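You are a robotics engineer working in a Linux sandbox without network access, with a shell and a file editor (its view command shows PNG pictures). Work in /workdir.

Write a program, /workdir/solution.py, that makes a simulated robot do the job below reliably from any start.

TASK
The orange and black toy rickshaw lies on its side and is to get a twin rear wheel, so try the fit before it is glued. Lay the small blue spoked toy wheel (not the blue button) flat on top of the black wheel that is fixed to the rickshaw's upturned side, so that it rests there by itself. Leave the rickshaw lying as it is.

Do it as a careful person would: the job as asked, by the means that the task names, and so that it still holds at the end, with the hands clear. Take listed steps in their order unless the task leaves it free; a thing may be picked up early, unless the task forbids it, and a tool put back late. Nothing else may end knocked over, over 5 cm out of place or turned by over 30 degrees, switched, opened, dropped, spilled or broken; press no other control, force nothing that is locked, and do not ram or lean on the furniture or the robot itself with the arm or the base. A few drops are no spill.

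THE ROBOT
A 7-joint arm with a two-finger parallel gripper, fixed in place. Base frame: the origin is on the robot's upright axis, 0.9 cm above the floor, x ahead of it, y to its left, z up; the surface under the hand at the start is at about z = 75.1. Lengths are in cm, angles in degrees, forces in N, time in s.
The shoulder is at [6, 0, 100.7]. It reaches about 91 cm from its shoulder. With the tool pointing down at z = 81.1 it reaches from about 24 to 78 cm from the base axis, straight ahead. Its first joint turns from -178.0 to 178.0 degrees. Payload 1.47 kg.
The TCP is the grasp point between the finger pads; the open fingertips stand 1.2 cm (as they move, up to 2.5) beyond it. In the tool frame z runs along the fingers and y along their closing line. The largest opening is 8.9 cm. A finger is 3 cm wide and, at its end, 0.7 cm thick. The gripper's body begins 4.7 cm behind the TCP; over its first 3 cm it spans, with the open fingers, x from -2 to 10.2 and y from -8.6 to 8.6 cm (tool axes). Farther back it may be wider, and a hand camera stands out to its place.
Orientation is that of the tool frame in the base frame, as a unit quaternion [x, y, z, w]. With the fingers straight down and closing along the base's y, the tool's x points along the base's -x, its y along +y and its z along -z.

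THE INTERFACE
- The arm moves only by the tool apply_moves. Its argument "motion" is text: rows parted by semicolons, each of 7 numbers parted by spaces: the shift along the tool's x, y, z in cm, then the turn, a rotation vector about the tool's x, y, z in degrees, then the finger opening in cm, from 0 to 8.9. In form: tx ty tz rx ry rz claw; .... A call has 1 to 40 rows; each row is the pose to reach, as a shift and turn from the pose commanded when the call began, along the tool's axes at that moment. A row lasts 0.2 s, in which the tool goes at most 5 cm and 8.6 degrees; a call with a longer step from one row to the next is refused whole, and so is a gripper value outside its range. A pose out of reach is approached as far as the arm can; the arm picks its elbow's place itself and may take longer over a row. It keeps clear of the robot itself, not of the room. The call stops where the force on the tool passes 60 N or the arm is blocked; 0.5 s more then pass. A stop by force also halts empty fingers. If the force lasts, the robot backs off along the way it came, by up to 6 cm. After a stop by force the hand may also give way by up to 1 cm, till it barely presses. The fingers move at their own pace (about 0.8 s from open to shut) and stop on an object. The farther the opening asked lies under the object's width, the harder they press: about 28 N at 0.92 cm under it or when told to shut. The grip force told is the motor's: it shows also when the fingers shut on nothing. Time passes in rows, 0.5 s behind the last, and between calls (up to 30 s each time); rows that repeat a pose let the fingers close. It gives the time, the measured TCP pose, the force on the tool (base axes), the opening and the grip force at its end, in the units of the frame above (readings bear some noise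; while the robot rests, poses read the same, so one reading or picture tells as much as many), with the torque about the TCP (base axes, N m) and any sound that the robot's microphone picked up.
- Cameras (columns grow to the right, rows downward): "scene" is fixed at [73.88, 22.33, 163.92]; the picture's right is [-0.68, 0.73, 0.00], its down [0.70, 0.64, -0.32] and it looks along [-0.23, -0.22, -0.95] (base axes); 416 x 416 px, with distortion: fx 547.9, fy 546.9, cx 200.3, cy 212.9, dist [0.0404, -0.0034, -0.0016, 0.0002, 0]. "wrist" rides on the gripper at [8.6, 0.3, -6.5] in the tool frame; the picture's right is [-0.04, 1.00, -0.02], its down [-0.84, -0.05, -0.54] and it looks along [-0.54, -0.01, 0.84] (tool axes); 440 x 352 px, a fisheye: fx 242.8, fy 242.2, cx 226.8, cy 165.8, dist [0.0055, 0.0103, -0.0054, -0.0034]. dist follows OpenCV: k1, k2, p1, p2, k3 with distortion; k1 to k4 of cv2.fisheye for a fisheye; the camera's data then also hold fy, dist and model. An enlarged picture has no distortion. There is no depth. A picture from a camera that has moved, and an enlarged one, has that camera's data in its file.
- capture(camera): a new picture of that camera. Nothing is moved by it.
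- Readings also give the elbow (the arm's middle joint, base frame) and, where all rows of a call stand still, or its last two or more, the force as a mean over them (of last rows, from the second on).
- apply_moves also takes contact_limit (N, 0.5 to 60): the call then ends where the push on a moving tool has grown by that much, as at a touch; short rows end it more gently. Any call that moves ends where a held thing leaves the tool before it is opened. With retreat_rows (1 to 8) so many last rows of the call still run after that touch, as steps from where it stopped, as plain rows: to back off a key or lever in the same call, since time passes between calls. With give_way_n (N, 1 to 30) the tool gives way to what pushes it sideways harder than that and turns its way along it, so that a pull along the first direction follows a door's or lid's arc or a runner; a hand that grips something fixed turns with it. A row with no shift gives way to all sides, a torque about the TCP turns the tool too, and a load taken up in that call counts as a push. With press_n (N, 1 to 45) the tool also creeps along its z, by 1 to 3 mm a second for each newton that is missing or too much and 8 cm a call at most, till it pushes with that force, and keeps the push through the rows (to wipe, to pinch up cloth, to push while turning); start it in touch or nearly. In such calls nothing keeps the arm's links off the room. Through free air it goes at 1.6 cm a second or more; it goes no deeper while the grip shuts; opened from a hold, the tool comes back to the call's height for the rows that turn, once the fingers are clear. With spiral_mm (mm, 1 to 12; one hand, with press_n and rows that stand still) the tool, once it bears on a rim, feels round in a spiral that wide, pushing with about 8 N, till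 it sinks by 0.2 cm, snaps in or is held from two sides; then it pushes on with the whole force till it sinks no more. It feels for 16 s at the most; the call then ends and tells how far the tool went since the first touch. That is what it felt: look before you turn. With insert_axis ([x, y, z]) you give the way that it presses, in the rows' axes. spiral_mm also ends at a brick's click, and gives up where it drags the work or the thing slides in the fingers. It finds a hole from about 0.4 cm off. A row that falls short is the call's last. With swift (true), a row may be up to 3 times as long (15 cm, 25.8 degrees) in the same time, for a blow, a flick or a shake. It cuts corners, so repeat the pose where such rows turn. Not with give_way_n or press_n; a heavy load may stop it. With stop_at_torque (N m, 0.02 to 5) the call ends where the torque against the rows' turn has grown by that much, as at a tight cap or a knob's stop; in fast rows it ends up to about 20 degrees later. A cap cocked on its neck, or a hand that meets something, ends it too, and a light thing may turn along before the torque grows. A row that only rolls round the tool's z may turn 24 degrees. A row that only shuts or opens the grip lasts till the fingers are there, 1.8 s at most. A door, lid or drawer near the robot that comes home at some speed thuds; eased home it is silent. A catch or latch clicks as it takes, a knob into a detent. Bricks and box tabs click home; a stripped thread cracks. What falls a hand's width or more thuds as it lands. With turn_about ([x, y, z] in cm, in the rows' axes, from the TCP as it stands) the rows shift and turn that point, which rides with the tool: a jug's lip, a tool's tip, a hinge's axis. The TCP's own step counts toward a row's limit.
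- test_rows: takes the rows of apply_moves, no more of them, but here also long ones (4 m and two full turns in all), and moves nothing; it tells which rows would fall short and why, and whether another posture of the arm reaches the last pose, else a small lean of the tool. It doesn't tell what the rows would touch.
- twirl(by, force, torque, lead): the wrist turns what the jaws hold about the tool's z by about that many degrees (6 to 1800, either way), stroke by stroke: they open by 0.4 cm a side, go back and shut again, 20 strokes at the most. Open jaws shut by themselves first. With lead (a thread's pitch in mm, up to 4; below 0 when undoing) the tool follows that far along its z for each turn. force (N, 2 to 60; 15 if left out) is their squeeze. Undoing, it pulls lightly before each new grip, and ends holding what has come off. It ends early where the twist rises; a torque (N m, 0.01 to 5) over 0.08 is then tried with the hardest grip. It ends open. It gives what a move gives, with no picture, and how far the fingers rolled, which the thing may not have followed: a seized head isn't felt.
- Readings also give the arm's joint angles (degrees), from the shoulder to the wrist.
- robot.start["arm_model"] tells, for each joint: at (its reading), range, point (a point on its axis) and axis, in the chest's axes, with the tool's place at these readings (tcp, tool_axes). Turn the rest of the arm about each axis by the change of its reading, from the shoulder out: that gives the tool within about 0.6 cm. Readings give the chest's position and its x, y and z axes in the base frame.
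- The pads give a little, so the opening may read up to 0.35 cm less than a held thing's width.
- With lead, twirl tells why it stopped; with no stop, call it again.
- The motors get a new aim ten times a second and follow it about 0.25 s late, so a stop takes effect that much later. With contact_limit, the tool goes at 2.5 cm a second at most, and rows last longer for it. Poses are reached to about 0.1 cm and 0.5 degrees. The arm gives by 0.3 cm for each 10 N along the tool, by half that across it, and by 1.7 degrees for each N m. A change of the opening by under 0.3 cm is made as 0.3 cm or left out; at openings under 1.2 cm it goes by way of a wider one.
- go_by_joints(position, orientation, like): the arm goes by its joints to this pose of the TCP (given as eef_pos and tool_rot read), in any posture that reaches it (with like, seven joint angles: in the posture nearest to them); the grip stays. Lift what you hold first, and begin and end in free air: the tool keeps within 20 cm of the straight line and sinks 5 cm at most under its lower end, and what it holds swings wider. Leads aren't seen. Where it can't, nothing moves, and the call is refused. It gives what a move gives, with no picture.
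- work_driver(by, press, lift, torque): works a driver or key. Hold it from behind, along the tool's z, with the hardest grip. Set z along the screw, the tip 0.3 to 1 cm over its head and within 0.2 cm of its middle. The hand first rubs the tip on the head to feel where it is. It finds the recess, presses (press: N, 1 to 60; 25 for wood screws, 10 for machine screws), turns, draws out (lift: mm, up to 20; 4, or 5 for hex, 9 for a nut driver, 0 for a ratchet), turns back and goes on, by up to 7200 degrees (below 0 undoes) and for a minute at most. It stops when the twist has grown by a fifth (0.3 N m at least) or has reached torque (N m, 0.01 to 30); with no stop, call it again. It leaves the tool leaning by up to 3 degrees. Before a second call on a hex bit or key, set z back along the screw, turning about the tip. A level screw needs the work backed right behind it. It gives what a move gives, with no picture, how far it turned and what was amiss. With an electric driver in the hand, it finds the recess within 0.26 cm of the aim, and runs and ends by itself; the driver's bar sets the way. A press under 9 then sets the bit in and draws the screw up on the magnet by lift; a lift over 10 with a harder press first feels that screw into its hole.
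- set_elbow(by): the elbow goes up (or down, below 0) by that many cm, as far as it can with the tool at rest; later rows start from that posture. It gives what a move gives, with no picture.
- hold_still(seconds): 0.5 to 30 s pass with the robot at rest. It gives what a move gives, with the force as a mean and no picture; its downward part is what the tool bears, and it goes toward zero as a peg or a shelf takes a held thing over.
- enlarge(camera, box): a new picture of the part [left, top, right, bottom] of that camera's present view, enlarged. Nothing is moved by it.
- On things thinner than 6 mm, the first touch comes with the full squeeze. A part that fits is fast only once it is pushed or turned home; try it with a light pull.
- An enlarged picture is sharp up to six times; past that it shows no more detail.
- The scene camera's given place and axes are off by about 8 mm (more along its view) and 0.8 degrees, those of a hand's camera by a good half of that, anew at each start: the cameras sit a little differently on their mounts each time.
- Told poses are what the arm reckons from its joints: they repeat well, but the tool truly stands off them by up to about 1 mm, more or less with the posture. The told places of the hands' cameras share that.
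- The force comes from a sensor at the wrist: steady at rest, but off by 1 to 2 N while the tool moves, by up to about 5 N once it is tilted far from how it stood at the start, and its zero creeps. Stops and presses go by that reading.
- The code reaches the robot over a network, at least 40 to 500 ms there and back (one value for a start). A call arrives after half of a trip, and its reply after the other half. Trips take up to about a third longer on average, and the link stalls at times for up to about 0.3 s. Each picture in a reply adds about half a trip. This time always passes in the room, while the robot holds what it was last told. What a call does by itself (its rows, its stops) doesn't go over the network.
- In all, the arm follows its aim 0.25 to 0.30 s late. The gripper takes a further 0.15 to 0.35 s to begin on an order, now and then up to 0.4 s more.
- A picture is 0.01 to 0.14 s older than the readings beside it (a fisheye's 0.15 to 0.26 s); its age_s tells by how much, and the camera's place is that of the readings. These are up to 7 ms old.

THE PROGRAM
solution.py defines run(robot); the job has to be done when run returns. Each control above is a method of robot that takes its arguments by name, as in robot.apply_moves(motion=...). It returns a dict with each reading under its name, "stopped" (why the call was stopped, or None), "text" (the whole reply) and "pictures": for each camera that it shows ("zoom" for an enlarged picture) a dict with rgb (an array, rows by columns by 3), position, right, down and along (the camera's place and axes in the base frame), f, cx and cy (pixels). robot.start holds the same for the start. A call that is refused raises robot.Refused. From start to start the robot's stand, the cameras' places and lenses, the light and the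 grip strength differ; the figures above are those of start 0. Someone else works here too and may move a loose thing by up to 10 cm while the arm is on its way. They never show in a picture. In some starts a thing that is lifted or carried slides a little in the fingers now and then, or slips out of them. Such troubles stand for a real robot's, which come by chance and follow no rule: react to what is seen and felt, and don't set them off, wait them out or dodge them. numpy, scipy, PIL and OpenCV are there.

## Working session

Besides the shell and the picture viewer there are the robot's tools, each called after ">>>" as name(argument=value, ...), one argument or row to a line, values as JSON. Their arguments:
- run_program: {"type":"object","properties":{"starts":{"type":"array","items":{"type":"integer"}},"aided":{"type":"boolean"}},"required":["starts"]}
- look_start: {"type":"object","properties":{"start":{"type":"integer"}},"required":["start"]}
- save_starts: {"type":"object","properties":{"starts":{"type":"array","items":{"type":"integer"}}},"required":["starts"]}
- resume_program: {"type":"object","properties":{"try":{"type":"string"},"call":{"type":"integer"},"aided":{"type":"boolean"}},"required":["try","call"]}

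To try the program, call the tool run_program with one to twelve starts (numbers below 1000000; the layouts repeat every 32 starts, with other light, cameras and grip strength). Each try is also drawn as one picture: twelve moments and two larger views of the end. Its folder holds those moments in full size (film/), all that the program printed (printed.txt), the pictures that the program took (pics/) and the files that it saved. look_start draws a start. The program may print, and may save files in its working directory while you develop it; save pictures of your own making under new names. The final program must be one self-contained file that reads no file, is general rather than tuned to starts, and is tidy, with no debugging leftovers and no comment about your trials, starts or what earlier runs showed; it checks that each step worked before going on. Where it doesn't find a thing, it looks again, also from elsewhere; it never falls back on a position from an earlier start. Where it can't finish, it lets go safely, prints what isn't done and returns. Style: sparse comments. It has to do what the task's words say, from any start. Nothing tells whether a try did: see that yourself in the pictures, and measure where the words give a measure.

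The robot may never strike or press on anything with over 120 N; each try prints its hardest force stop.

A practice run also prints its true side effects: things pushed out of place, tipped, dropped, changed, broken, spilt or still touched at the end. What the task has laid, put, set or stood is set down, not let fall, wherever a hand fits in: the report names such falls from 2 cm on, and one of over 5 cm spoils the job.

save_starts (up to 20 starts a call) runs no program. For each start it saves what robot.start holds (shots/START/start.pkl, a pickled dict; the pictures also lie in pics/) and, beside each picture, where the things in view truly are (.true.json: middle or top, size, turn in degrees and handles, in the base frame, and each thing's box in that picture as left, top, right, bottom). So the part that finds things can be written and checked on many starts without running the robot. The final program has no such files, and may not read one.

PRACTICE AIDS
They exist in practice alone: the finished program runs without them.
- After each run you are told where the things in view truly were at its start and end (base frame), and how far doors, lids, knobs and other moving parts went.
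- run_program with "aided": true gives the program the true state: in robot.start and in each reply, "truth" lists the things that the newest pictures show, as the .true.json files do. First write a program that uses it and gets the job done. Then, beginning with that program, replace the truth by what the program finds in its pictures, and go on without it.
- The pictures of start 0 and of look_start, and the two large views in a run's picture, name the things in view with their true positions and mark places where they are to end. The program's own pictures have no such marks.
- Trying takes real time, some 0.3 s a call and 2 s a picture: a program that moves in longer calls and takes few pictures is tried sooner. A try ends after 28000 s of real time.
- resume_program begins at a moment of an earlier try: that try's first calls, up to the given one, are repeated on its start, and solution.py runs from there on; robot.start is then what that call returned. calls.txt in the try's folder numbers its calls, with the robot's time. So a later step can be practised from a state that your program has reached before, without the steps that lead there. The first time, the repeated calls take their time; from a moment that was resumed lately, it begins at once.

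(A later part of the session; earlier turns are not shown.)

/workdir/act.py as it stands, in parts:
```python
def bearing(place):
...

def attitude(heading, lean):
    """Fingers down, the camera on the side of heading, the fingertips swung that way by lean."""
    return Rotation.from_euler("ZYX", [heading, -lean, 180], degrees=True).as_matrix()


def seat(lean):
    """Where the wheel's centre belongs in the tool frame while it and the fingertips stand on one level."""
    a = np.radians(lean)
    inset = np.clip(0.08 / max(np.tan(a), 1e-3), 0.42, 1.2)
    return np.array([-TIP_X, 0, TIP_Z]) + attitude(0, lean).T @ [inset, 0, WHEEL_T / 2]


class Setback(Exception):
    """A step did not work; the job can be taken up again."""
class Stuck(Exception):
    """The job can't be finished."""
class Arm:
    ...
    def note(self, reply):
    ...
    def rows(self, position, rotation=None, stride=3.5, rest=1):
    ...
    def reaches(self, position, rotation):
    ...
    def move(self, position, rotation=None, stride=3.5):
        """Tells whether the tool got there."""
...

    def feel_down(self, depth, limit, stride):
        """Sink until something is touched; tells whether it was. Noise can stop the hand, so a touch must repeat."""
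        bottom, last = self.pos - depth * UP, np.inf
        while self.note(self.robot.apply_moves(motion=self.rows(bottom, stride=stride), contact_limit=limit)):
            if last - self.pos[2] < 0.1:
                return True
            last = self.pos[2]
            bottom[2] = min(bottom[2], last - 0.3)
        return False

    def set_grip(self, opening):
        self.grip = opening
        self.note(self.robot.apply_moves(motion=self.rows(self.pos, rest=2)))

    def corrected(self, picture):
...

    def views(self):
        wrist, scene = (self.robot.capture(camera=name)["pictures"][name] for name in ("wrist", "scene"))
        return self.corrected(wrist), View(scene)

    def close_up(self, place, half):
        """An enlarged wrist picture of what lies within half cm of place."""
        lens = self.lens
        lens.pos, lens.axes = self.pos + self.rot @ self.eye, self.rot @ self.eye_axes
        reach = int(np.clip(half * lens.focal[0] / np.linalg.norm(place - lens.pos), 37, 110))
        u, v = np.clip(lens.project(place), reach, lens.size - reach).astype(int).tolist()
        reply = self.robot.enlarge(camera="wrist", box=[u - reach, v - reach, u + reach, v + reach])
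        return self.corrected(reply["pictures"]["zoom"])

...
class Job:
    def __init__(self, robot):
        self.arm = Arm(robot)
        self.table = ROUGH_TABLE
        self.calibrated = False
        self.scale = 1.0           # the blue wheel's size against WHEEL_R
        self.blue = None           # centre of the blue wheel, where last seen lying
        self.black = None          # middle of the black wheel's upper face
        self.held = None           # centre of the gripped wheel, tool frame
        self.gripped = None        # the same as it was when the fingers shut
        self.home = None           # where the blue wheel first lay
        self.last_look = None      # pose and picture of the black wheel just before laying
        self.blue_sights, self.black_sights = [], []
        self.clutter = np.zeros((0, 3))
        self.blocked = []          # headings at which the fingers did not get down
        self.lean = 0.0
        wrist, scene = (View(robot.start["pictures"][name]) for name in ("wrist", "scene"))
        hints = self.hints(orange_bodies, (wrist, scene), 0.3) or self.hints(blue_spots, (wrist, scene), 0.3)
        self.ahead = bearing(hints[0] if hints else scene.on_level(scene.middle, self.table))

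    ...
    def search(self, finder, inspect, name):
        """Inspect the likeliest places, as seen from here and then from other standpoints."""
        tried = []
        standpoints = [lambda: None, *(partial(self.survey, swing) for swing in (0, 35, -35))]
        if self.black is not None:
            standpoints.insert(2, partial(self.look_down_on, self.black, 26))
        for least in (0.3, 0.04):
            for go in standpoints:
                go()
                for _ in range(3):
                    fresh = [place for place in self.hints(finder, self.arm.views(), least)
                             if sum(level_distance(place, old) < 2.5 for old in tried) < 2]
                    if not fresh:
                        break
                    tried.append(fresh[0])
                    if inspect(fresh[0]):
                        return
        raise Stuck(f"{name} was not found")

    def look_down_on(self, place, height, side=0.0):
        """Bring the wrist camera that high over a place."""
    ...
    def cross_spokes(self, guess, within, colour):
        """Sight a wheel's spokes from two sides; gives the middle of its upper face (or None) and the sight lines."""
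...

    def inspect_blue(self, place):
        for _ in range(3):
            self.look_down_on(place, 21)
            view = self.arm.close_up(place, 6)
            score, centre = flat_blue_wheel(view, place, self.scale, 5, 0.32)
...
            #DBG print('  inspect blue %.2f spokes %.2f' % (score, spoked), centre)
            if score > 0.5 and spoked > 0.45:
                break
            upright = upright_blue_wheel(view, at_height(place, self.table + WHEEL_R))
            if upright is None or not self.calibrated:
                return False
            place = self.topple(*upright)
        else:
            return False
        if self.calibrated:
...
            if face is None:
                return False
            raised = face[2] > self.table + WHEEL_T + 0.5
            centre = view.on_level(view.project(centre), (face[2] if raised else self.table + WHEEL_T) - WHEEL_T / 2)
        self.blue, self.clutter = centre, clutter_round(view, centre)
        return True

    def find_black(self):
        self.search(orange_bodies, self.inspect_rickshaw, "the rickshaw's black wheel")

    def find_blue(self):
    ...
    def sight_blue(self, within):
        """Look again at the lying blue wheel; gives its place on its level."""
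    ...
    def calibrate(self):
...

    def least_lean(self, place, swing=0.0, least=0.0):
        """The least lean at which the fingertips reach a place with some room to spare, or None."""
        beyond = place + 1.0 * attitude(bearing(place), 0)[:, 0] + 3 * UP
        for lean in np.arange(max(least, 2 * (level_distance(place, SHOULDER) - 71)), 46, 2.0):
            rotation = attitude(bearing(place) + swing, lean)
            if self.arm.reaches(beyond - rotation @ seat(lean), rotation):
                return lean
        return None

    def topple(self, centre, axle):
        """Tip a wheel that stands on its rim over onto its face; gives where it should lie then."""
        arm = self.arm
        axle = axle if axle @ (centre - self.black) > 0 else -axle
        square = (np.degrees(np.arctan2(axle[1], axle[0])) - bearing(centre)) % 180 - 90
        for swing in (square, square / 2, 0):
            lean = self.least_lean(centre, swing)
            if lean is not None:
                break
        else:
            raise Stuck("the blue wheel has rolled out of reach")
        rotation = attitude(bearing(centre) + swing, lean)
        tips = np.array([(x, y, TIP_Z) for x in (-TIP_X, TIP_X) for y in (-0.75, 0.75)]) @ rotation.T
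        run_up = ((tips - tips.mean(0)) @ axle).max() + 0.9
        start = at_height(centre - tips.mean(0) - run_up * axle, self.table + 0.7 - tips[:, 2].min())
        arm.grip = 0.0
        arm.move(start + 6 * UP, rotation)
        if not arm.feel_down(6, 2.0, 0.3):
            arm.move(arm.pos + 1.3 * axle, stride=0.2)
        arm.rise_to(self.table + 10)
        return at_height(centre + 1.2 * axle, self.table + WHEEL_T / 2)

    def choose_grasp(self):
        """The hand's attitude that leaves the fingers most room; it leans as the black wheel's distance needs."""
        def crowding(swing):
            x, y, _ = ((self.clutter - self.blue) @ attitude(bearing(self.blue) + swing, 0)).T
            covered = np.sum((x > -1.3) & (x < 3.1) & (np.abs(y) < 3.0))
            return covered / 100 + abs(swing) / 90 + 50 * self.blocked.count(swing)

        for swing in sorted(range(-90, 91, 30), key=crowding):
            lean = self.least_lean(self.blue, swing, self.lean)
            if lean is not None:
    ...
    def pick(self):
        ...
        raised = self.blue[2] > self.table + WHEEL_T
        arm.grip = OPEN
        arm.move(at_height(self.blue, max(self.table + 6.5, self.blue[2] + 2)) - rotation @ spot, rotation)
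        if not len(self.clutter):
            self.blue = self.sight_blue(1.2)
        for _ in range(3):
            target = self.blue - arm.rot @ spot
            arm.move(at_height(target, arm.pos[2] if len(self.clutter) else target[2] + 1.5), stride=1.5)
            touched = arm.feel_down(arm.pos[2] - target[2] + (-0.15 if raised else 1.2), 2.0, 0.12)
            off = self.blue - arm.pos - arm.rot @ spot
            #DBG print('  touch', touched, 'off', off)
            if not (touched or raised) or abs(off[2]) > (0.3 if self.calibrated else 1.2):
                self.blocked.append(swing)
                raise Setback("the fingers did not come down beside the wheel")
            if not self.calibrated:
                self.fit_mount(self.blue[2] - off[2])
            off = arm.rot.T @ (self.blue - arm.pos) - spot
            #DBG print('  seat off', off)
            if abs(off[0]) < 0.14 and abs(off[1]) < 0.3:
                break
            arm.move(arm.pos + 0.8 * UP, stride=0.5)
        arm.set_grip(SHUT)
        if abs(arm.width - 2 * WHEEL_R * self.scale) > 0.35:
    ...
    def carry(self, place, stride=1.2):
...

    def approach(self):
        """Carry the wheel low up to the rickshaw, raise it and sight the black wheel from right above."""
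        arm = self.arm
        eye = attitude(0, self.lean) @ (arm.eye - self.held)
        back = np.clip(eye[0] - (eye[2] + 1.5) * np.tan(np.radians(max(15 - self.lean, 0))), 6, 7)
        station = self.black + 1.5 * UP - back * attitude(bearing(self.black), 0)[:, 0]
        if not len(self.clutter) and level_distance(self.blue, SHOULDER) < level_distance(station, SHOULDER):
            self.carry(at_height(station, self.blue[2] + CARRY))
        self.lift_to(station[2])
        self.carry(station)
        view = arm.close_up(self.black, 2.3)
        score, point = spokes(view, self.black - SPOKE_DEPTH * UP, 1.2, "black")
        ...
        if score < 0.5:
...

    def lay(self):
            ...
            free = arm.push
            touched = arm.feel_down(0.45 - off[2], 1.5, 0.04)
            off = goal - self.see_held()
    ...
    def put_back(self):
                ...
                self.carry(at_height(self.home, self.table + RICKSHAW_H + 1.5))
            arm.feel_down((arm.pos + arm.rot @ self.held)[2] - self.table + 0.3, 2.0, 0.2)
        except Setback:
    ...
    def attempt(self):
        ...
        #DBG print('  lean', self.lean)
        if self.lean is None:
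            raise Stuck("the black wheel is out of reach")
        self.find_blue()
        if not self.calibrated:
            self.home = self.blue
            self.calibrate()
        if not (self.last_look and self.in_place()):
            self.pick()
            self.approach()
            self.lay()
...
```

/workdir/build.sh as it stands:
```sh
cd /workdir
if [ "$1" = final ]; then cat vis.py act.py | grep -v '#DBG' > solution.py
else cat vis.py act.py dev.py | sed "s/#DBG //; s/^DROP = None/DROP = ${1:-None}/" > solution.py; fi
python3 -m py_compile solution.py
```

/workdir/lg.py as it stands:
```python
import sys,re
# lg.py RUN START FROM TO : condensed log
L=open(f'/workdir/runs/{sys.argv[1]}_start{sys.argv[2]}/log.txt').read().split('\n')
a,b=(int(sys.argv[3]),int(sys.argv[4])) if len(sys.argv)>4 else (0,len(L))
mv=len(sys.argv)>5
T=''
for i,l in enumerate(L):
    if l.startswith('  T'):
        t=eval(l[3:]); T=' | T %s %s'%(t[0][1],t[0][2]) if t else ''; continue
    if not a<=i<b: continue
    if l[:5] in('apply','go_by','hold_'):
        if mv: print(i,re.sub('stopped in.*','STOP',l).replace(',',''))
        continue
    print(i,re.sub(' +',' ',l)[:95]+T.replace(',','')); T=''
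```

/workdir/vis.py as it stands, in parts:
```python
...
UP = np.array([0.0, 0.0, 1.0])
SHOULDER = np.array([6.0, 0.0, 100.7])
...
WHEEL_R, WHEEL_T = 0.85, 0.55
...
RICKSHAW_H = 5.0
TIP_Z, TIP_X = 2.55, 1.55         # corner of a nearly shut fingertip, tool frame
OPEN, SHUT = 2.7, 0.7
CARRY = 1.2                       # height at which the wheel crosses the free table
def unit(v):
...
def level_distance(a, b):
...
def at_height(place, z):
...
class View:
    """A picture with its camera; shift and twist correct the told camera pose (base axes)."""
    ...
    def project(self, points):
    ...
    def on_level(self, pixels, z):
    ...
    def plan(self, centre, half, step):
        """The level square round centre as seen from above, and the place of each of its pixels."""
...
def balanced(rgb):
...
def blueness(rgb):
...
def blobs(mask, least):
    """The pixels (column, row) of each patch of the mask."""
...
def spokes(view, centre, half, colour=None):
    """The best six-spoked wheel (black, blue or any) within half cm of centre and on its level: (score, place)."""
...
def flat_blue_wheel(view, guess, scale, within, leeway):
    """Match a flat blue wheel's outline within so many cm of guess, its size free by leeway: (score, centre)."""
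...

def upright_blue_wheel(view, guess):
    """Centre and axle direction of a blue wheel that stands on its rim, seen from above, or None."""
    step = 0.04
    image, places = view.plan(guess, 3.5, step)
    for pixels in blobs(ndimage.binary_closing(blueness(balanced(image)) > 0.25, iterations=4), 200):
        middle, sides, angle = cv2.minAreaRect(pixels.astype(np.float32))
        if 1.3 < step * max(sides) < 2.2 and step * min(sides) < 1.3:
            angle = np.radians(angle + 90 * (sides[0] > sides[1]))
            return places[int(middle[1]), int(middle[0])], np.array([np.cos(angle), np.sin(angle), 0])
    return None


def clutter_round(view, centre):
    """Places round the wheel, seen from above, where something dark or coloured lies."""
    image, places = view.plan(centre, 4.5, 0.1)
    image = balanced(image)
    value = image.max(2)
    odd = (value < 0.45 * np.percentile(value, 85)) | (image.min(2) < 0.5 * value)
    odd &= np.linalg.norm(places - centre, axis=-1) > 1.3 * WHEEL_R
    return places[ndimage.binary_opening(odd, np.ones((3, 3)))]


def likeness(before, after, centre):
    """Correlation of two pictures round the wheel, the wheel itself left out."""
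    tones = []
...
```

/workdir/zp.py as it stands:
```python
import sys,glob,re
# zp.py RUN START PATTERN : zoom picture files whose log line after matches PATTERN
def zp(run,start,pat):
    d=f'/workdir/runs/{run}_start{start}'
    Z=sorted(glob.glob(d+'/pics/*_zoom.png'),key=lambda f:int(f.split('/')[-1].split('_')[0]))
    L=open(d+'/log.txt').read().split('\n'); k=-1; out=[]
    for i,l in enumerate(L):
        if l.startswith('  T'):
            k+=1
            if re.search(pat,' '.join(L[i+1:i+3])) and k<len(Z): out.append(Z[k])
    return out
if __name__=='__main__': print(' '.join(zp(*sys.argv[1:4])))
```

```bash
cd /workdir && python3 summ.py 014 | cut -d' ' -f1-3,8-14,20-; python3 - <<'E'
import glob,re,numpy as np
np.set_printoptions(precision=1,suppress=True)
for d in sorted(glob.glob('/workdir/runs/01[34]_*')):
    L=open(d+'/log.txt').read().split('\n'); K=None; out=[]; arm=False; last=None
    for l in L:
        if l.startswith('Inject'): arm=True; out.append(l[-4:])
        if l.startswith('  T'):
            T=eval(l[3:])
            ks=[t for t in T if t[0]=='wh' and t is not T[0] and t[1][2]>79.3]
            if not ks: continue
            k=np.array(ks[0][1])
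            if K is None: K=k
            r=(K-[6,0,0])*[1,1,0]; r/=np.linalg.norm(r); R=np.array([r,[-r[1],r[0],0],[0,0,1]])
            cur=(R@(np.array(T[0][1])-k),T[0][2],(R@(k-K))[:2])
        if arm and l.startswith('  inspect blue'):
            s='%s t%d K%s'%cur
            if last is None or np.abs(cur[0]-last[0]).max()>0.3: out.append(s)
            last=cur
    print(d[-11:],re.sub(' +',' ',' -> '.join(out)))
E
python3 mos.py 4 310 $(python3 zp.py 014 21 'inspect' | cut -d' ' -f2) $(python3 zp.py 014 24 'inspect' | cut -d' ' -f2) $(python3 zp.py 014 25 'inspect' | cut -d' ' -f2) $(python3 zp.py 014 26 'inspect' | cut -d' ' -f2)
```

```text
start20 lean 4 b 0.88 h 0.78 hub 0.83 n -0. 0.09] push 0.4 0.1 true [ 0.  -0.1  0.5] tilt 178 Kmoved [-0.2 -0.2]
start21 lean 4 b 0.88 h 0.42 hub 0.82 n 0.01 0.23] push 1.0 0.6 true [0.1 0.  0.6] tilt 2 Kmoved [0.2 0.6]
start22 lean 4 b 0.89 h 0.10 hub 0.83 n -0.03 0.06] push 1.0 0.0 true [0.  0.1 0.5] tilt 1 Kmoved [0.4 0.2]
start23 lean 4 b 0.88 h 0.66 hub 0.82 n 0.03 -0.01 0.01] push 1.1 0.3 true [-0.1  0.   0.5] tilt 1 Kmoved [0. 0.]
start24 lean 4 b 0.89 h 0.57 hub 0.86 n -0.06 0.08] push 1.3 0.0 true [-0.1  0.1  0.5] tilt 1 Kmoved [1.3 1.2]
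start25 lean 8 b 0.90 h 0.83 hub 0.83 n [-3.5 -0.7 -4.5] tilt 0 Kmoved [1.  0.8]
start26 lean 12 b 0.90 h 0.60 hub 0.83 n -0.05 -0.03] push 0.7 0.3 true [0.  0.  0.5] tilt 179 Kmoved [2.3 0.8]
013_start12 32.8 -> [-3.6 -3.3 -4.5] t0 K[0. 0.]
013_start13 29.1 -> [-18.6 2. -4.5] t0 K[0. 0.]
013_start14 31.2 -> [-5. 0.4 -4.4] t1 K[0. 0.]
013_start15 36.1 -> [-5. 0. -3.9] t90 K[0. 0.] -> [-6.1 -0.3 -4.5] t0 K[0. 0.]
013_start16 30.2 -> [-6.3 0.3 -4.5] t1 K[0. 0.]
013_start17 28.9 -> [-6.9 0.3 -4.5] t1 K[0. 0.]
013_start18 31.3 -> [-4.8 -0.1 -4.5] t1 K[0. 0.]
013_start19 36.2 -> [-0.3 -0. 0.5] t2 K[0. 0.]
014_start20 34.4 -> [-12.1 -10.8 -4.4] t179 K[0. 0.]
014_start21 32.6 -> [-3.5 -0.1 -4.5] t0 K[0. 0.] -> [-3.8 -0.7 -4.5] t0 K[0.3 0.6]
014_start22 33.1 -> [-2.8 -0.3 -4.5] t0 K[0. 0.] -> [-30.1 5.9 -4.5] t0 K[0.4 0.2] -> [-28.1 6.2 -4.5] t0 K[0.4 0.2]
014_start23 36.0 -> [-13.8 1.4 -4.4] t5 K[0. 0.]
014_start24 33.8 -> [-2.7 -1.2 -4.5] t0 K[0. 0.] -> [-3.1 -1.4 -4.5] t0 K[0.5 0.4] -> [-31.2 3.7 -4.5] t0 K[1.4 1.1]
014_start25 32.3 -> [-2.9 -0.2 -4.5] t0 K[0. 0.] -> [-3.2 -0.4 -4.5] t0 K[0.3 0.4] -> [-3.5 -0.7 -4.5] t0 K[1. 0.8]
014_start26 34.4 -> [-2.6 -0.7 -3.9] t90 K[0. 0.] -> [-3.6 -1.2 -3.9] t90 K[1.7 0.4] -> [-5. -2. -4.5] t179 K[2.1 0.7] -> [-31.8 2.5 -4.5] t180 K[2.2 0.9]
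```

View /workdir/pics/m.png

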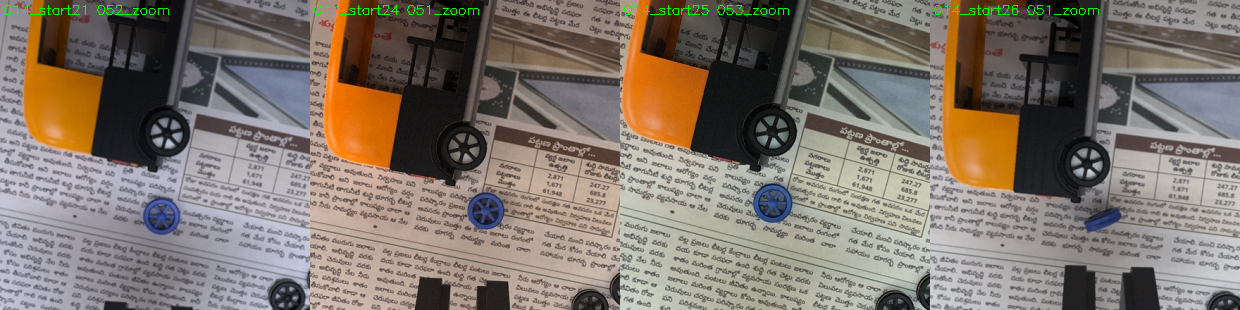

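```bash
cd /workdir && cp act.py act_v2.py && cp vis.py vis_v2.py && python3 - <<'E'
s=open('act.py').read()
def rep(a,b):
    global s
    assert s.count(a)==1,(s.count(a),a)
    s=s.replace(a,b)
def between(a,b,new):
    global s
    s=s[:s.index(a)]+new+s[s.index(b):]
between("def attitude(","def seat(",'''def attitude(heading, lean, swing=0.0):
    """Fingers down with their tips leaning towards heading; the camera is on that side, or swung round from it."""
    return Rotation.from_euler("ZYZ", [heading, -lean, swing], degrees=True).as_matrix() @ np.diag([1.0, -1.0, -1.0])


''')
between("    def feel_down(self","    def set_grip(self",'''    def feel_down(self, goal, limit, stride):
        """Sink towards goal; tells whether something was touched. Noise can stop the hand, so a touch must repeat."""
        last = np.inf
        while self.note(self.robot.apply_moves(motion=self.rows(goal, stride=stride), contact_limit=limit)):
            if last - self.pos[2] < 0.1:
                return True
            last = self.pos[2]
            goal = at_height(goal, min(goal[2], last - 0.3))
        return False

''')
rep('''        self.clutter = np.zeros((0, 3))
        self.blocked = []          # headings at which the fingers did not get down
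''','''        self.axle = None           # direction of the blue wheel's axle while it stands on its rim
        self.clutter = np.zeros((0, 3))
        self.blocked = []          # swings at which the fingers did not get down beside it
''')
between("    def inspect_blue(self","    def find_black(self",'''    def inspect_blue(self, place):
        for _ in range(2):
            self.look_down_on(place, 21)
            view = self.arm.close_up(place, 6)
            score, centre = flat_blue_wheel(view, place, self.scale, 5, 0.32)
            spoked, _ = spokes(view, centre + 0.1 * UP, 0.3, "blue")
            #DBG print('  inspect blue %.2f spokes %.2f' % (score, spoked), centre)
            self.axle = None
            if score < 0.5 or spoked < 0.45:
                centre, self.axle = upright_blue_wheel(view, at_height(place, self.table + WHEEL_R))
                if centre is None or not self.calibrated:
                    return False
            if level_distance(centre, place) < 1.2:
                break
            place = centre
        if self.calibrated and self.axle is None:
            face, _ = self.cross_spokes(centre, 1.8, "blue")
            raised = face is not None and face[2] > self.table + WHEEL_T + 0.45
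            centre = view.on_level(view.project(centre), (face[2] if raised else self.table + WHEEL_T) - WHEEL_T / 2)
        self.blue, self.clutter = centre, clutter_round(view, centre, 5.5, RICKSHAW_H)
        return True

''')
between("    def least_lean(self","        for _ in range(3):\n            target = self.blue",'''    def least_lean(self, place, swing=0.0, least=0.0):
        """The least lean at which the fingertips reach a place with some room to spare."""
        beyond = place + 1.0 * attitude(bearing(place), 0)[:, 0] + 3 * UP
        for lean in np.arange(max(least, 2 * (level_distance(place, SHOULDER) - 71)), 46, 2.0):
            rotation = attitude(bearing(place), lean, swing)
            if self.arm.reaches(beyond - rotation @ seat(lean), rotation):
                return lean
        raise Stuck("a wheel is out of reach")

    def crowding(self, swing, front):
        """The clutter (cm2) in the way of open fingers whose front edge stands that far past the wheel's centre."""
        x, y, _ = ((self.clutter - self.blue) @ attitude(bearing(self.blue), 0, swing)).T
        return np.sum((np.abs(x - front + TIP_X) < TIP_X + 0.3) & (np.abs(y) < 3.5)) / 100

    def pull_clear(self):
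        """Draw the wheel away from what is next to it, holding it at the fingers' front edge."""
        def cost(swing):
            margins = sum(self.crowding(swing, front) for front in (0.8, 1.2, -3.0))
            failures = sum(abs(swing - old) < 30 for old in self.blocked)
            return self.crowding(swing, 0.45) + 0.1 * margins + abs(swing) / 500 + 3 * failures

        arm = self.arm
        swing = min(range(-100, 101, 10), key=cost)
        forward = attitude(bearing(self.blue), 0, swing)[:, 0]
        rotation = attitude(bearing(self.blue), self.least_lean(self.blue - 2 * forward, swing), swing)
        target = at_height(self.blue - rotation @ [TIP_X - 0.45, 0, TIP_Z], self.table + TIP_Z)
        #DBG print('  pull', swing, 'cost %.2f' % cost(swing), self.blue, target)
        arm.grip = OPEN
        arm.move(target - 2 * forward + 6.5 * UP, rotation)
        if not arm.feel_down(target + 2 * UP, 2.0, 0.3):
            arm.feel_down(target - 0.8 * UP, 2.0, 0.12)
        if arm.pos[2] > target[2] + 0.5:
            self.blocked.append(swing)
            raise Setback("the fingers did not come down beside the wheel")
        arm.set_grip(0.0)
        arm.move(arm.pos + 0.25 * UP)
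        arm.move(arm.pos - 5 * forward, stride=0.8)
        arm.set_grip(OPEN)
        self.blue, self.blocked = self.blue - 5 * forward, []

    def topple(self):
        """Tip a wheel that stands on its rim over onto its face."""
        arm, centre = self.arm, self.blue
        axle = self.axle if self.axle @ (centre - self.black) > 0 else -self.axle
        swing = (np.degrees(np.arctan2(axle[1], axle[0])) - bearing(centre)) % 180 - 90
        rotation = attitude(bearing(centre), self.least_lean(centre - 2 * axle + 3 * UP, swing), swing)
        tips = np.array([(x, y, TIP_Z) for x in (-TIP_X, TIP_X) for y in (-0.75, 0.75)]) @ rotation.T
        run_up = ((tips - tips.mean(0)) @ axle).max() + 0.9
        start = at_height(centre - tips.mean(0) - run_up * axle, self.table + 0.7 - tips[:, 2].min())
        #DBG print('  topple', centre, axle)
        arm.grip = 0.0
        arm.move(start + 6 * UP, rotation)
        if not arm.feel_down(start, 2.0, 0.3):
            arm.move(arm.pos + 1.3 * axle, stride=0.2)
        self.blue = at_height(centre + 1.2 * axle, self.table + WHEEL_T / 2)

    def raised(self):
        return self.axle is None and self.blue[2] > self.table + WHEEL_T

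    def make_room(self):
        """Get a wheel that has fallen to lie flat, with room for the fingers."""
        for _ in range(5):
            if self.axle is None:
                crowding = self.crowding(0, TIP_X - seat(self.lean)[0] + 0.2)
            else:
                crowding = len(self.clutter) / 100
            if (crowding > 0.1 or self.blocked) and not self.raised():
                self.pull_clear()
            elif self.axle is not None:
                self.topple()
            else:
                return
            self.find_blue()
        raise Setback("the blue wheel does not lie free")

    def pick(self):
        """Take the wheel with the hand leaning as it must over the black wheel, so that the wheel stays level."""
        arm, raised = self.arm, self.raised()
        self.lean = self.least_lean(self.blue + 2 * UP, least=self.lean)
        rotation, spot = attitude(bearing(self.blue), self.lean), seat(self.lean)
        arm.grip = OPEN
        arm.move(at_height(self.blue, max(self.table + 6.5, self.blue[2] + 2)) - rotation @ spot, rotation)
        if not len(self.clutter):
            self.blue = self.sight_blue(1.2)
''')
rep("touched = arm.feel_down(arm.pos[2] - target[2] + (-0.15 if raised else 1.2), 2.0, 0.12)","touched = arm.feel_down(target + (0.15 if raised else -1.2) * UP, 2.0, 0.12)")
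rep('''                self.blocked.append(swing)
                raise Setback("the fingers did not come down beside the wheel")
            if not self.calibrated''','''                self.blocked.append(0)
                raise Setback("the fingers did not come down beside the wheel")
            if not self.calibrated''')
rep('''        station = self.black + 1.5 * UP - back * attitude(bearing(self.black), 0)[:, 0]
        if not len(self.clutter) and level_distance(self.blue, SHOULDER) < level_distance(station, SHOULDER):
            self.carry(at_height(station, self.blue[2] + CARRY))
''','''        axes = attitude(bearing(self.black), 0)
        station = self.black + 1.5 * UP - back * axes[:, 0]
        ahead, aside, _ = (station - self.blue) @ axes
        if not len(self.clutter) and ahead > 0 and abs(aside) < 14:
            self.skim(at_height(station, self.blue[2] + CARRY))
''')
rep('''    def approach(self):''','''    def skim(self, place):
        """Carry the wheel low towards a place, the last stretch only if it looks free."""
        way = unit(place - self.blue - CARRY * UP)
        if level_distance(place, self.blue) > 10:
            self.carry(place - 8 * way)
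            #DBG print('  way', len(clutter_round(self.arm.wide_view(), at_height(place - way, self.table), 3.5, 0)))
            if len(clutter_round(self.arm.wide_view(), at_height(place - way, self.table), 3.5, 0)) > 500:
                return
        self.carry(place)

    def approach(self):''')
between("    def views(self","    def close_up(self",'''    def wide_view(self):
        return self.corrected(self.robot.capture(camera="wrist")["pictures"]["wrist"])

    def views(self):
        return self.wide_view(), View(self.robot.capture(camera="scene")["pictures"]["scene"])

''')
rep("arm.feel_down(0.45 - off[2], 1.5, 0.04)","arm.feel_down(arm.pos + (off[2] - 0.45) * UP, 1.5, 0.04)")
rep("arm.feel_down((arm.pos + arm.rot @ self.held)[2] - self.table + 0.3, 2.0, 0.2)","arm.feel_down(at_height(arm.pos, self.table - 0.3 - (arm.rot @ self.held)[2]), 2.0, 0.2)")
rep('''        if self.lean is None:
            raise Stuck("the black wheel is out of reach")
''','')
rep('''            self.calibrate()
        if not (self.last''','''            self.calibrate()
        else:
            self.make_room()
        if not (self.last''')
open('act.py','w').write(s)
s=open('vis.py').read()
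between("def upright_blue_wheel(","def likeness(",'''def upright_blue_wheel(view, guess):
    """Centre and axle direction of a blue wheel that stands on its rim, seen from above; None for both if none."""
    step = 0.04
    image, places = view.plan(guess, 5.5, step)
    for pixels in blobs(ndimage.binary_closing(blueness(balanced(image)) > 0.25, iterations=4), 200):
        middle, sides, angle = cv2.minAreaRect(pixels.astype(np.float32))
        if 1.3 < step * max(sides) < 2.2 and step * min(sides) < 1.45 and 0 < pixels.min() < pixels.max() < len(image) - 1:
            angle = np.radians(angle + 90 * (sides[0] > sides[1]))
            return places[int(middle[1]), int(middle[0])], np.array([np.cos(angle), np.sin(angle), 0])
    return None, None


def clutter_round(view, centre, half, height):
    """Places round centre, 100 to the cm2, where something dark or coloured stands, taken to be that high."""
    image, places = view.plan(centre, half, 0.1)
    image = balanced(image)
    value = image.max(2)
    odd = (value < 0.28 * np.percentile(value, 85)) | (image.min(2) < 0.45 * value)
    odd &= np.linalg.norm(places - centre, axis=-1) > 1.3 * WHEEL_R
    places = places[ndimage.binary_opening(odd, np.ones((3, 3)))]
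    return places + (view.pos - places) * height / (view.pos[2] - centre[2])


''')
open('vis.py','w').write(s)
E
sh build.sh "(32,34.5)"
```

```text
(no output)
```

>>> run_program(
  starts=[0,25,26,27,28,29],
  aided=true,
)

```text
start 0: the program ran to its end; ended at 190 s after 140 calls; force stops 0; side effects: none; picture: runs/015_start0/film.png
truly, at the start (base frame, cm): toy wheel middle [51.8, 8.9, 75.4], turned -84.0 degrees; toy wheel middle [82.0, 10.0, 79.9], turned -74.0 degrees; sponge middle [52.6, 41.5, 76.8]; wooden plaque middle [65.6, 43.1, 75.7], turned -101.0 degrees
truly, at the end (base frame, cm): 
truly, parts that move: glue gun trigger slides from 0 (shut) to 14 (open) mm: -0 at the start, -0 to -0 on the way, -0 at the end; glue gun stand turns from 0 (shut) to 80 (open) degrees: 0 at the start, 0 to 0 on the way, 0 at the end
Inject drop at 32.2
Trying again: the wheel has left the fingers.
Trying again: the wheel has left the fingers.
  result [ 0.19 -0.04  0.12] alike 1.00
Done: the blue wheel rests on the rickshaw's black wheel.

start 25: the program ran to its end; ended at 285 s after 187 calls; force stops 0; side effects: none; picture: runs/015_start25/film.png
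truly, at the start (base frame, cm): toy wheel middle [49.9, 6.2, 75.6], turned -96.0 degrees; toy wheel middle [79.7, 0.5, 80.1], turned -86.0 degrees; toy wheel middle [71.0, -7.1, 75.6], turned -96.0 degrees; glue gun trigger middle [60.6, -25.4, 77.4], slid to -0.0 (shut 0.0, open 1.4); toy wheel middle [72.4, -5.6, 75.6], turned -71.0 degrees; glue gun middle [62.3, -24.0, 77.5], turned 1.0 degrees; red paint jar middle [69.9, -17.7, 77.2], turned -124.0 degrees; toy wheel middle [73.3, -7.4, 75.6], turned -47.0 degrees; yellow paint jar middle [68.8, -20.7, 77.2], turned -156.0 degrees; orange paint jar middle [73.3, -17.6, 77.2], turned -131.0 degrees; blue paint jar middle [72.1, -20.5, 77.2], turned -166.0 degrees; glue gun stand middle [68.4, -26.6, 78.3], turned to 0.0 degrees (shut 0.0, open 80.0)
truly, at the end (base frame, cm): 
truly, parts that move: glue gun trigger slides from 0 (shut) to 14 (open) mm: -0 at the start, -0 to -0 on the way, -0 at the end; glue gun stand turns from 0 (shut) to 80 (open) degrees: 0 at the start, 0 to 0 on the way, 0 at the end
Inject drop at 32.4
Trying again: the wheel has left the fingers.
Trying again: the fingers did not take the wheel.
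Trying again: the blue wheel does not lie free.
  result [ 0.07 -0.08  0.18] alike 0.96
Done: the blue wheel rests on the rickshaw's black wheel.

start 26: the program ran to its end; ended at 322 s after 218 calls; force stops 1, the hardest at 60 N; side effects: wheel was pushed out of place; wheel was pushed out of place; wheel was pushed out of place; picture: runs/015_start26/film.png
truly, at the start (base frame, cm): toy wheel middle [48.7, 1.0, 75.7], turned -95.0 degrees; toy wheel middle [78.5, -4.0, 80.2], turned -85.0 degrees; sponge middle [54.3, 39.8, 77.1]; sanding block middle [53.7, 54.3, 76.9], turned -135.0 degrees; wooden plaque middle [67.0, 33.3, 76.0], turned -117.0 degrees
truly, at the end (base frame, cm): 
truly, parts that move: glue gun trigger slides from 0 (shut) to 14 (open) mm: -0 at the start, -0 to -0 on the way, -0 at the end; glue gun stand turns from 0 (shut) to 80 (open) degrees: 0 at the start, 0 to 0 on the way, 0 at the end
Inject drop at 34.2
Trying again: the wheel has left the fingers.
Trying again: the blue wheel does not lie free.
Trying again: the black wheel is no longer where it was seen.
  result [ 0.17 -0.04 -0.1 ] alike 1.00
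Done: the blue wheel rests on the rickshaw's black wheel.

start 27: the program ran to its end; ended at 146 s after 100 calls; force stops 0; side effects: none; picture: runs/015_start27/film.png
truly, at the start (base frame, cm): toy wheel middle [48.0, 4.4, 75.4], turned -96.0 degrees; toy wheel middle [77.8, -1.1, 80.0], turned -86.0 degrees; sponge middle [55.0, 35.0, 76.8]; sanding block middle [55.0, 57.3, 76.7], turned -136.0 degrees; wooden plaque middle [69.8, 38.9, 75.8], turned -81.0 degrees
truly, at the end (base frame, cm): toy wheel middle [78.0, -0.9, 80.5], turned -109.0 degrees; toy wheel middle [77.8, -1.0, 80.0], turned -88.0 degrees; toy wheel middle [70.4, -6.8, 75.5], turned -72.0 degrees; toy wheel middle [71.3, -8.6, 75.5], turned -47.0 degrees; toy wheel middle [69.0, -8.2, 75.5], turned -97.0 degrees; toy rickshaw middle [81.4, 0.9, 77.7], turned -11.0 degrees; newspaper middle [76.9, -0.1, 75.3], its own corners [[68.0, 18.8, 77.5], [59.7, -14.2, 75.8], [86.5, -20.1, 75.2], [94.1, 13.9, 75.6]], 100% lying open; orange paint jar middle [71.5, -19.2, 77.1], turned -131.0 degrees; red paint jar middle [68.2, -19.3, 77.1], turned -124.0 degrees; yellow paint jar cap middle [75.2, -19.0, 75.8], turned -87.0 degrees; green paint jar middle [73.4, -21.8, 77.1], turned -158.0 degrees; blue paint jar middle [70.3, -22.2, 77.1], turned -166.0 degrees; orange paint jar cap middle [77.9, -21.1, 75.8], turned -96.0 degrees; yellow paint jar middle [67.0, -22.4, 77.1], turned -156.0 degrees; blue paint jar cap middle [80.8, -22.6, 75.8], turned -96.0 degrees; green paint jar cap middle [78.0, -24.2, 75.8], turned -96.0 degrees
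truly, parts that move: glue gun trigger slides from 0 (shut) to 14 (open) mm: -0 at the start, -0 to -0 on the way, -0 at the end; glue gun stand turns from 0 (shut) to 80 (open) degrees: 0 at the start, 0 to 0 on the way, 0 at the end
Inject drop at 33.1
Trying again: the wheel has left the fingers.
  result [ 0.19 -0.01 -0.03] alike 0.99
Done: the blue wheel rests on the rickshaw's black wheel.

start 28: the program ran to its end; ended at 148 s after 104 calls; force stops 0; side effects: none; picture: runs/015_start28/film.png
truly, at the start (base frame, cm): toy wheel middle [45.9, 1.4, 76.4], turned -93.0 degrees; toy wheel middle [76.0, -2.4, 81.0], turned -83.0 degrees; glue gun trigger middle [58.5, -29.5, 78.2], slid to -0.0 (shut 0.0, open 1.4); glue gun middle [60.2, -27.9, 78.4], turned 5.0 degrees; glue gun stand middle [66.4, -30.1, 79.2], turned to 0.0 degrees (shut 0.0, open 80.0); yellow paint jar middle [66.4, -24.2, 78.1], turned -153.0 degrees; red paint jar middle [67.4, -21.1, 78.1], turned -121.0 degrees; blue paint jar middle [69.7, -23.8, 78.1], turned -163.0 degrees; orange paint jar middle [70.7, -20.8, 78.1], turned -128.0 degrees; clay saucer middle [68.4, -32.3, 76.8], turned -93.0 degrees; toy wheel middle [67.8, -10.5, 76.5], turned -93.0 degrees; green paint jar middle [72.8, -23.3, 78.1], turned -155.0 degrees; toy wheel middle [70.1, -10.7, 76.5], turned -43.0 degrees; toy wheel middle [69.0, -8.9, 76.5], turned -68.0 degrees; rear axle middle [53.3, -48.7, 77.4], turned to 0.0 degrees (shut 0.0, open 360.0); red paint jar cap middle [74.4, -27.2, 76.8], turned -93.0 degrees
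truly, at the end (base frame, cm): toy wheel middle [76.0, -2.6, 81.5], turned -45.0 degrees; toy wheel middle [75.9, -2.6, 81.0], turned -82.0 degrees; toy wheel middle [69.3, -9.2, 76.5], turned -67.0 degrees; toy wheel middle [70.3, -10.9, 76.5], turned -42.0 degrees; toy wheel middle [68.1, -10.8, 76.5], turned -91.0 degrees; toy rickshaw middle [79.2, -0.3, 78.7], turned -4.0 degrees; newspaper middle [74.9, -1.8, 76.2], its own corners [[63.7, 15.8, 78.5], [59.6, -17.9, 76.8], [86.9, -20.4, 76.2], [90.2, 14.3, 76.6]], 100% lying open; orange paint jar middle [70.7, -20.8, 78.1], turned -128.0 degrees; red paint jar middle [67.4, -21.1, 78.1], turned -121.0 degrees; yellow paint jar cap middle [75.0, -20.6, 76.8], turned -97.0 degrees; green paint jar middle [72.8, -23.3, 78.1], turned -155.0 degrees; blue paint jar middle [69.7, -23.8, 78.1], turned -163.0 degrees; yellow paint jar middle [66.4, -24.2, 78.1], turned -153.0 degrees; orange paint jar cap middle [77.3, -22.5, 76.8], turned -93.0 degrees; blue paint jar cap middle [80.2, -23.7, 76.8], turned -93.0 degrees; green paint jar cap middle [77.5, -25.4, 76.8], turned -93.0 degrees
truly, parts that move: glue gun trigger slides from 0 (shut) to 14 (open) mm: -0 at the start, -0 to -0 on the way, -0 at the end; glue gun stand turns from 0 (shut) to 80 (open) degrees: 0 at the start, 0 to 0 on the way, 0 at the end; rear axle turns from 0 (shut) to 360 (open) degrees: 0 at the start, 0 to 0 on the way, 0 at the end
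Inject drop at 34.3
Trying again: the wheel has left the fingers.
  result [ 0.12 -0.06 -0.12] alike 0.99
Done: the blue wheel rests on the rickshaw's black wheel.

start 29: the program ran to its end; ended at 188 s after 138 calls; force stops 0; side effects: none; picture: runs/015_start29/film.png
truly, at the start (base frame, cm): toy wheel middle [48.2, 7.4, 76.3], turned -89.0 degrees; toy wheel middle [78.4, 5.7, 80.9], turned -79.0 degrees; glue gun trigger middle [62.9, -22.5, 78.1], slid to -0.0 (shut 0.0, open 1.4); glue gun middle [64.4, -20.9, 78.3], turned 9.0 degrees; red paint jar middle [71.1, -13.6, 78.0], turned -117.0 degrees; yellow paint jar middle [70.4, -16.8, 78.0], turned -149.0 degrees; toy wheel middle [70.8, -3.0, 76.4], turned -89.0 degrees; glue gun stand middle [70.8, -22.6, 79.1], turned to 0.0 degrees (shut 0.0, open 80.0); toy wheel middle [71.9, -1.3, 76.4], turned -64.0 degrees; blue paint jar middle [73.7, -16.2, 78.0], turned -159.0 degrees; orange paint jar middle [74.5, -13.1, 78.0], turned -124.0 degrees; toy wheel middle [73.1, -3.0, 76.4], turned -39.0 degrees; green paint jar middle [76.7, -15.4, 78.0], turned -151.0 degrees; clay saucer middle [73.0, -24.6, 76.7], turned -89.0 degrees; yellow paint jar cap middle [78.4, -12.5, 76.7], turned -89.0 degrees; red paint jar cap middle [78.6, -19.2, 76.7], turned -89.0 degrees
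truly, at the end (base frame, cm): toy wheel middle [78.6, 6.2, 81.4], turned -94.0 degrees; toy wheel middle [78.6, 6.2, 80.9], turned -81.0 degrees; toy wheel middle [71.6, -0.3, 76.4], turned -67.0 degrees; toy wheel middle [72.6, -2.0, 76.4], turned -42.0 degrees; toy rickshaw middle [82.0, 8.6, 78.6], turned -3.0 degrees; toy wheel middle [70.3, -1.8, 76.4], turned -92.0 degrees; newspaper middle [77.4, 6.9, 76.2], its own corners [[66.7, 24.8, 78.4], [61.8, -8.8, 76.7], [89.0, -12.1, 76.1], [93.2, 22.6, 76.5]], 100% lying open; orange paint jar middle [74.5, -13.1, 78.0], turned -124.0 degrees; yellow paint jar cap middle [77.9, -12.2, 76.7], turned -73.0 degrees; red paint jar middle [71.1, -13.6, 78.0], turned -117.0 degrees; green paint jar middle [76.7, -15.4, 78.0], turned -151.0 degrees; blue paint jar middle [73.7, -16.2, 78.0], turned -159.0 degrees; orange paint jar cap middle [81.0, -14.2, 76.7], turned -89.0 degrees; yellow paint jar middle [70.4, -16.8, 78.0], turned -149.0 degrees; blue paint jar cap middle [84.1, -15.2, 76.7], turned -89.0 degrees; green paint jar cap middle [81.5, -17.2, 76.7], turned -89.0 degrees
truly, parts that move: glue gun trigger slides from 0 (shut) to 14 (open) mm: -0 at the start, -0 to -0 on the way, -0 at the end; glue gun stand turns from 0 (shut) to 80 (open) degrees: 0 at the start, 0 to 0 on the way, 0 at the end
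Inject drop at 33.5
Trying again: the wheel has left the fingers.
  result [ 0.27 -0.18 -0.01] alike 0.99
Trying again: the blue wheel does not lie squarely on the black one.
  result [-0.06 -0.07  0.12] alike 1.00
Done: the blue wheel rests on the rickshaw's black wheel.
```

```bash
cd /workdir && grep -v "^  T" runs/015_start26/log.txt | grep -A9 -E "^  (pull|topple)" | grep -vE "spokes|face" | sed -E 's/stopped in row [0-9]+: (.{28}).*/STOP \1/; s/,//g; s/^apply //' | cut -c1-105 | head -58; grep -E "^  (pull|topple|way)" runs/015_start25/log.txt | cut -c1-50
```

```text
  pull 100 cost 0.73 [70.35 -7.57 75.66] [70.41 -8.66 77.93]
69.2 [70.47 -10.64 84.38] F [0.3 0.2 -0.4] w 2.73 0.1  
73.6 [70.44 -8.58 79.92] F [0.5 -0.3 -0.4] w 2.73 0.0  
77.5 [70.48 -8.72 78.41] F [0.4 -0.2 0.3] w 2.73 0.5 STOP the force on the tool change
78.9 [70.51 -8.69 78.4] F [0.2 -0.3 0.5] w 2.73 0.2 STOP the force on the tool change
80.0 [70.52 -8.7 78.48] F [-0.1 0.0 -0.5] w 0.0 19.1 STOP the force on the tool passed
81.3 [70.54 -8.68 78.73] F [0.2 0.0 -0.8] w 0.0 19.1  
83.7 [70.83 -13.68 78.75] F [0.4 0.3 -0.7] w 0.0 18.5  
85.8 [70.83 -13.67 78.76] F [0.4 0.2 -0.8] w 2.67 0.1  
87.6 [70.77 -13.68 85.4] F [0.1 -0.1 -0.7] w 2.67 0.0  
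--
  pull 100 cost 0.56 [70.38 -7.59 75.66] [70.44 -8.69 77.93]
100.9 [70.53 -10.67 84.39] F [0.2 0.1 -0.7] w 2.67 0.1  
105.4 [70.53 -8.69 79.94] F [0.6 0.0 -0.5] w 2.67 0.1  
109.8 [70.5 -8.64 78.07] F [0.1 0.1 -0.1] w 2.67 0.0 STOP the force on the tool change
111.2 [70.5 -8.64 78.07] F [0.4 -0.4 0.1] w 2.67 0.1 STOP the force on the tool change
113.0 [70.51 -8.64 78.08] F [0.3 -0.3 -0.2] w 1.71 24.6  
114.2 [70.47 -8.61 78.29] F [-0.1 -0.1 -0.5] w 1.71 25.1  
116.7 [70.71 -13.63 78.3] F [0.1 -0.1 -0.7] w 1.71 24.4  
118.7 [70.71 -13.63 78.28] F [0.2 -0.2 -0.6] w 2.67 0.0  
120.6 [70.74 -13.64 85.43] F [0.2 0.0 -0.5] w 2.67 0.0  
--
  pull -40 cost 0.14 [ 70.66 -12.56  75.66] [ 69.96 -11.7   77.93]
130.6 [68.73 -10.03 84.42] F [0.0 0.0 -0.3] w 2.67 0.1  
135.1 [69.98 -11.76 79.93] F [0.2 -0.1 -0.1] w 2.67 0.0  
139.4 [69.97 -11.75 78.05] F [-0.1 -0.1 0.1] w 2.67 0.1 STOP the force on the tool change
140.8 [70.01 -11.75 78.05] F [0.0 -0.2 0.4] w 2.67 0.1 STOP the force on the tool change
143.0 [70.02 -11.73 78.07] F [0.0 -0.1 -0.2] w 1.71 24.1  
144.3 [70.01 -11.75 78.3] F [0.3 -0.3 0.1] w 1.71 24.8  
146.7 [66.83 -7.86 78.32] F [0.4 -0.5 -0.5] w 1.71 25.0  
148.6 [66.83 -7.87 78.32] F [0.4 -0.6 -0.5] w 2.73 0.1  
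150.4 [66.83 -7.86 85.36] F [0.2 -0.2 -0.5] w 2.73 0.1  
--
  pull 80 cost 0.19 [67.49 -8.71 75.66] [67.15 -9.75 77.93]
160.1 [66.52 -11.63 84.43] F [0.0 0.2 -0.4] w 2.73 0.0  
164.5 [67.22 -9.76 79.92] F [-0.1 0.0 -0.4] w 2.73 0.0  
168.8 [67.15 -9.81 78.05] F [0.1 -0.2 -0.2] w 2.73 0.0 STOP the force on the tool change
170.2 [67.16 -9.8 78.05] F [0.1 -0.3 -0.1] w 2.73 0.0 STOP the force on the tool change
172.0 [67.06 -9.75 78.06] F [-0.1 0.0 -0.2] w 1.71 24.7  
173.3 [67.05 -9.74 78.26] F [0.1 0.0 -0.5] w 1.71 24.9  
175.7 [65.58 -14.49 78.28] F [0.0 0.1 -0.5] w 1.71 24.8  
177.8 [65.58 -14.48 78.28] F [0.0 0.1 -0.6] w 2.67 0.1  
179.6 [65.56 -14.49 85.43] F [-0.2 -0.2 -0.7] w 2.67 0.1  
--
  pull 0 cost 0.00 [ 65.95 -13.43  75.66] [ 64.87 -13.19  77.93]
188.6 [62.96 -12.86 84.47] F [0.4 0.0 -0.3] w 2.67 0.0  
193.1 [64.86 -13.12 79.91] F [0.3 0.0 -0.4] w 2.67 0.1  
197.5 [64.94 -13.19 78.04] F [0.0 -0.2 0.2] w 2.67 0.1 STOP the force on the tool change
198.7 [64.92 -13.17 78.05] F [0.3 0.2 0.3] w 2.67 0.1 STOP the force on the tool change
201.0 [64.91 -13.18 78.07] F [-0.2 0.1 -0.2] w 1.68 22.3  
202.2 [64.89 -13.17 78.31] F [0.0 -0.2 -0.4] w 1.68 22.3  
204.7 [59.97 -12.04 78.32] F [0.3 -0.1 -0.5] w 1.68 22.2  
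206.5 [59.98 -12.04 78.33] F [0.2 -0.2 -0.4] w 2.73 0.0  
208.3 [59.99 -12.09 85.37] F [0.2 0.0 -0.7] w 2.73 0.1  
  way 126
  pull 0 cost 0.00 [76.52  0.31 75.56] [75.42  0.3
  pull -100 cost 0.41 [71.88  0.38 76.13] [72.07  
  pull 0 cost 0.01 [72.7   5.25 76.13] [71.6   5.1
  pull 0 cost 0.01 [67.74  4.88 76.13] [66.64  4.7
  pull 0 cost 0.00 [62.09  4.58 76.13] [61.    4.4
  topple [58.09  4.24 76.13] [-0.08  1.    0.  ]
  way 101
```

```bash
cd /workdir && python3 mos.py 5 250 $(python3 zp.py 015 26 'inspect' | cut -d' ' -f3-9) $(python3 zp.py 015 25 'inspect' | cut -d' ' -f2-4); python3 lg.py 015 25 56 105 | cut -c1-100
```

```text
56  lean 7.567309014719569 | T [72.6 0.5 81.8] 1
60  inspect blue 0.93 spokes 0.89 [76.46 0.27 75.36] | T [76.4 0.4 75.6] 0
63  inspect blue 0.92 spokes 0.90 [76.52 0.31 75.59] | T [76.4 0.4 75.6] 0
66  Bspokes 0.90 [76.5 0.27 75.59] | T [76.4 0.4 75.6] 0
69  Bspokes 0.92 [76.5 0.29 75.59] | T [76.4 0.4 75.6] 0
70  face [76.5 0.28 75.95] miss 0.002
71  pull 0 cost 0.00 [76.52 0.31 75.56] [75.42 0.31 77.83]
83  inspect blue 0.92 spokes 0.92 [71.58 0.2 75.64] | T [71.5 0.3 75.6] 0
86  Bspokes 0.92 [71.53 0.19 75.64] | T [71.5 0.3 75.6] 0
89  Bspokes 0.91 [71.54 0.25 75.64] | T [71.5 0.3 75.6] 0
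90  face [71.54 0.22 76.09] miss 0.004
95  touch True off [-0.03 -0.03 -0.07]
96  seat off [-0.03 0.03 0.06]
99 Trying again: the fingers did not take the wheel.
100  lean 7.567309014719569
104  inspect blue 0.39 spokes 0.09 [72.41 0.17 68.24]
```

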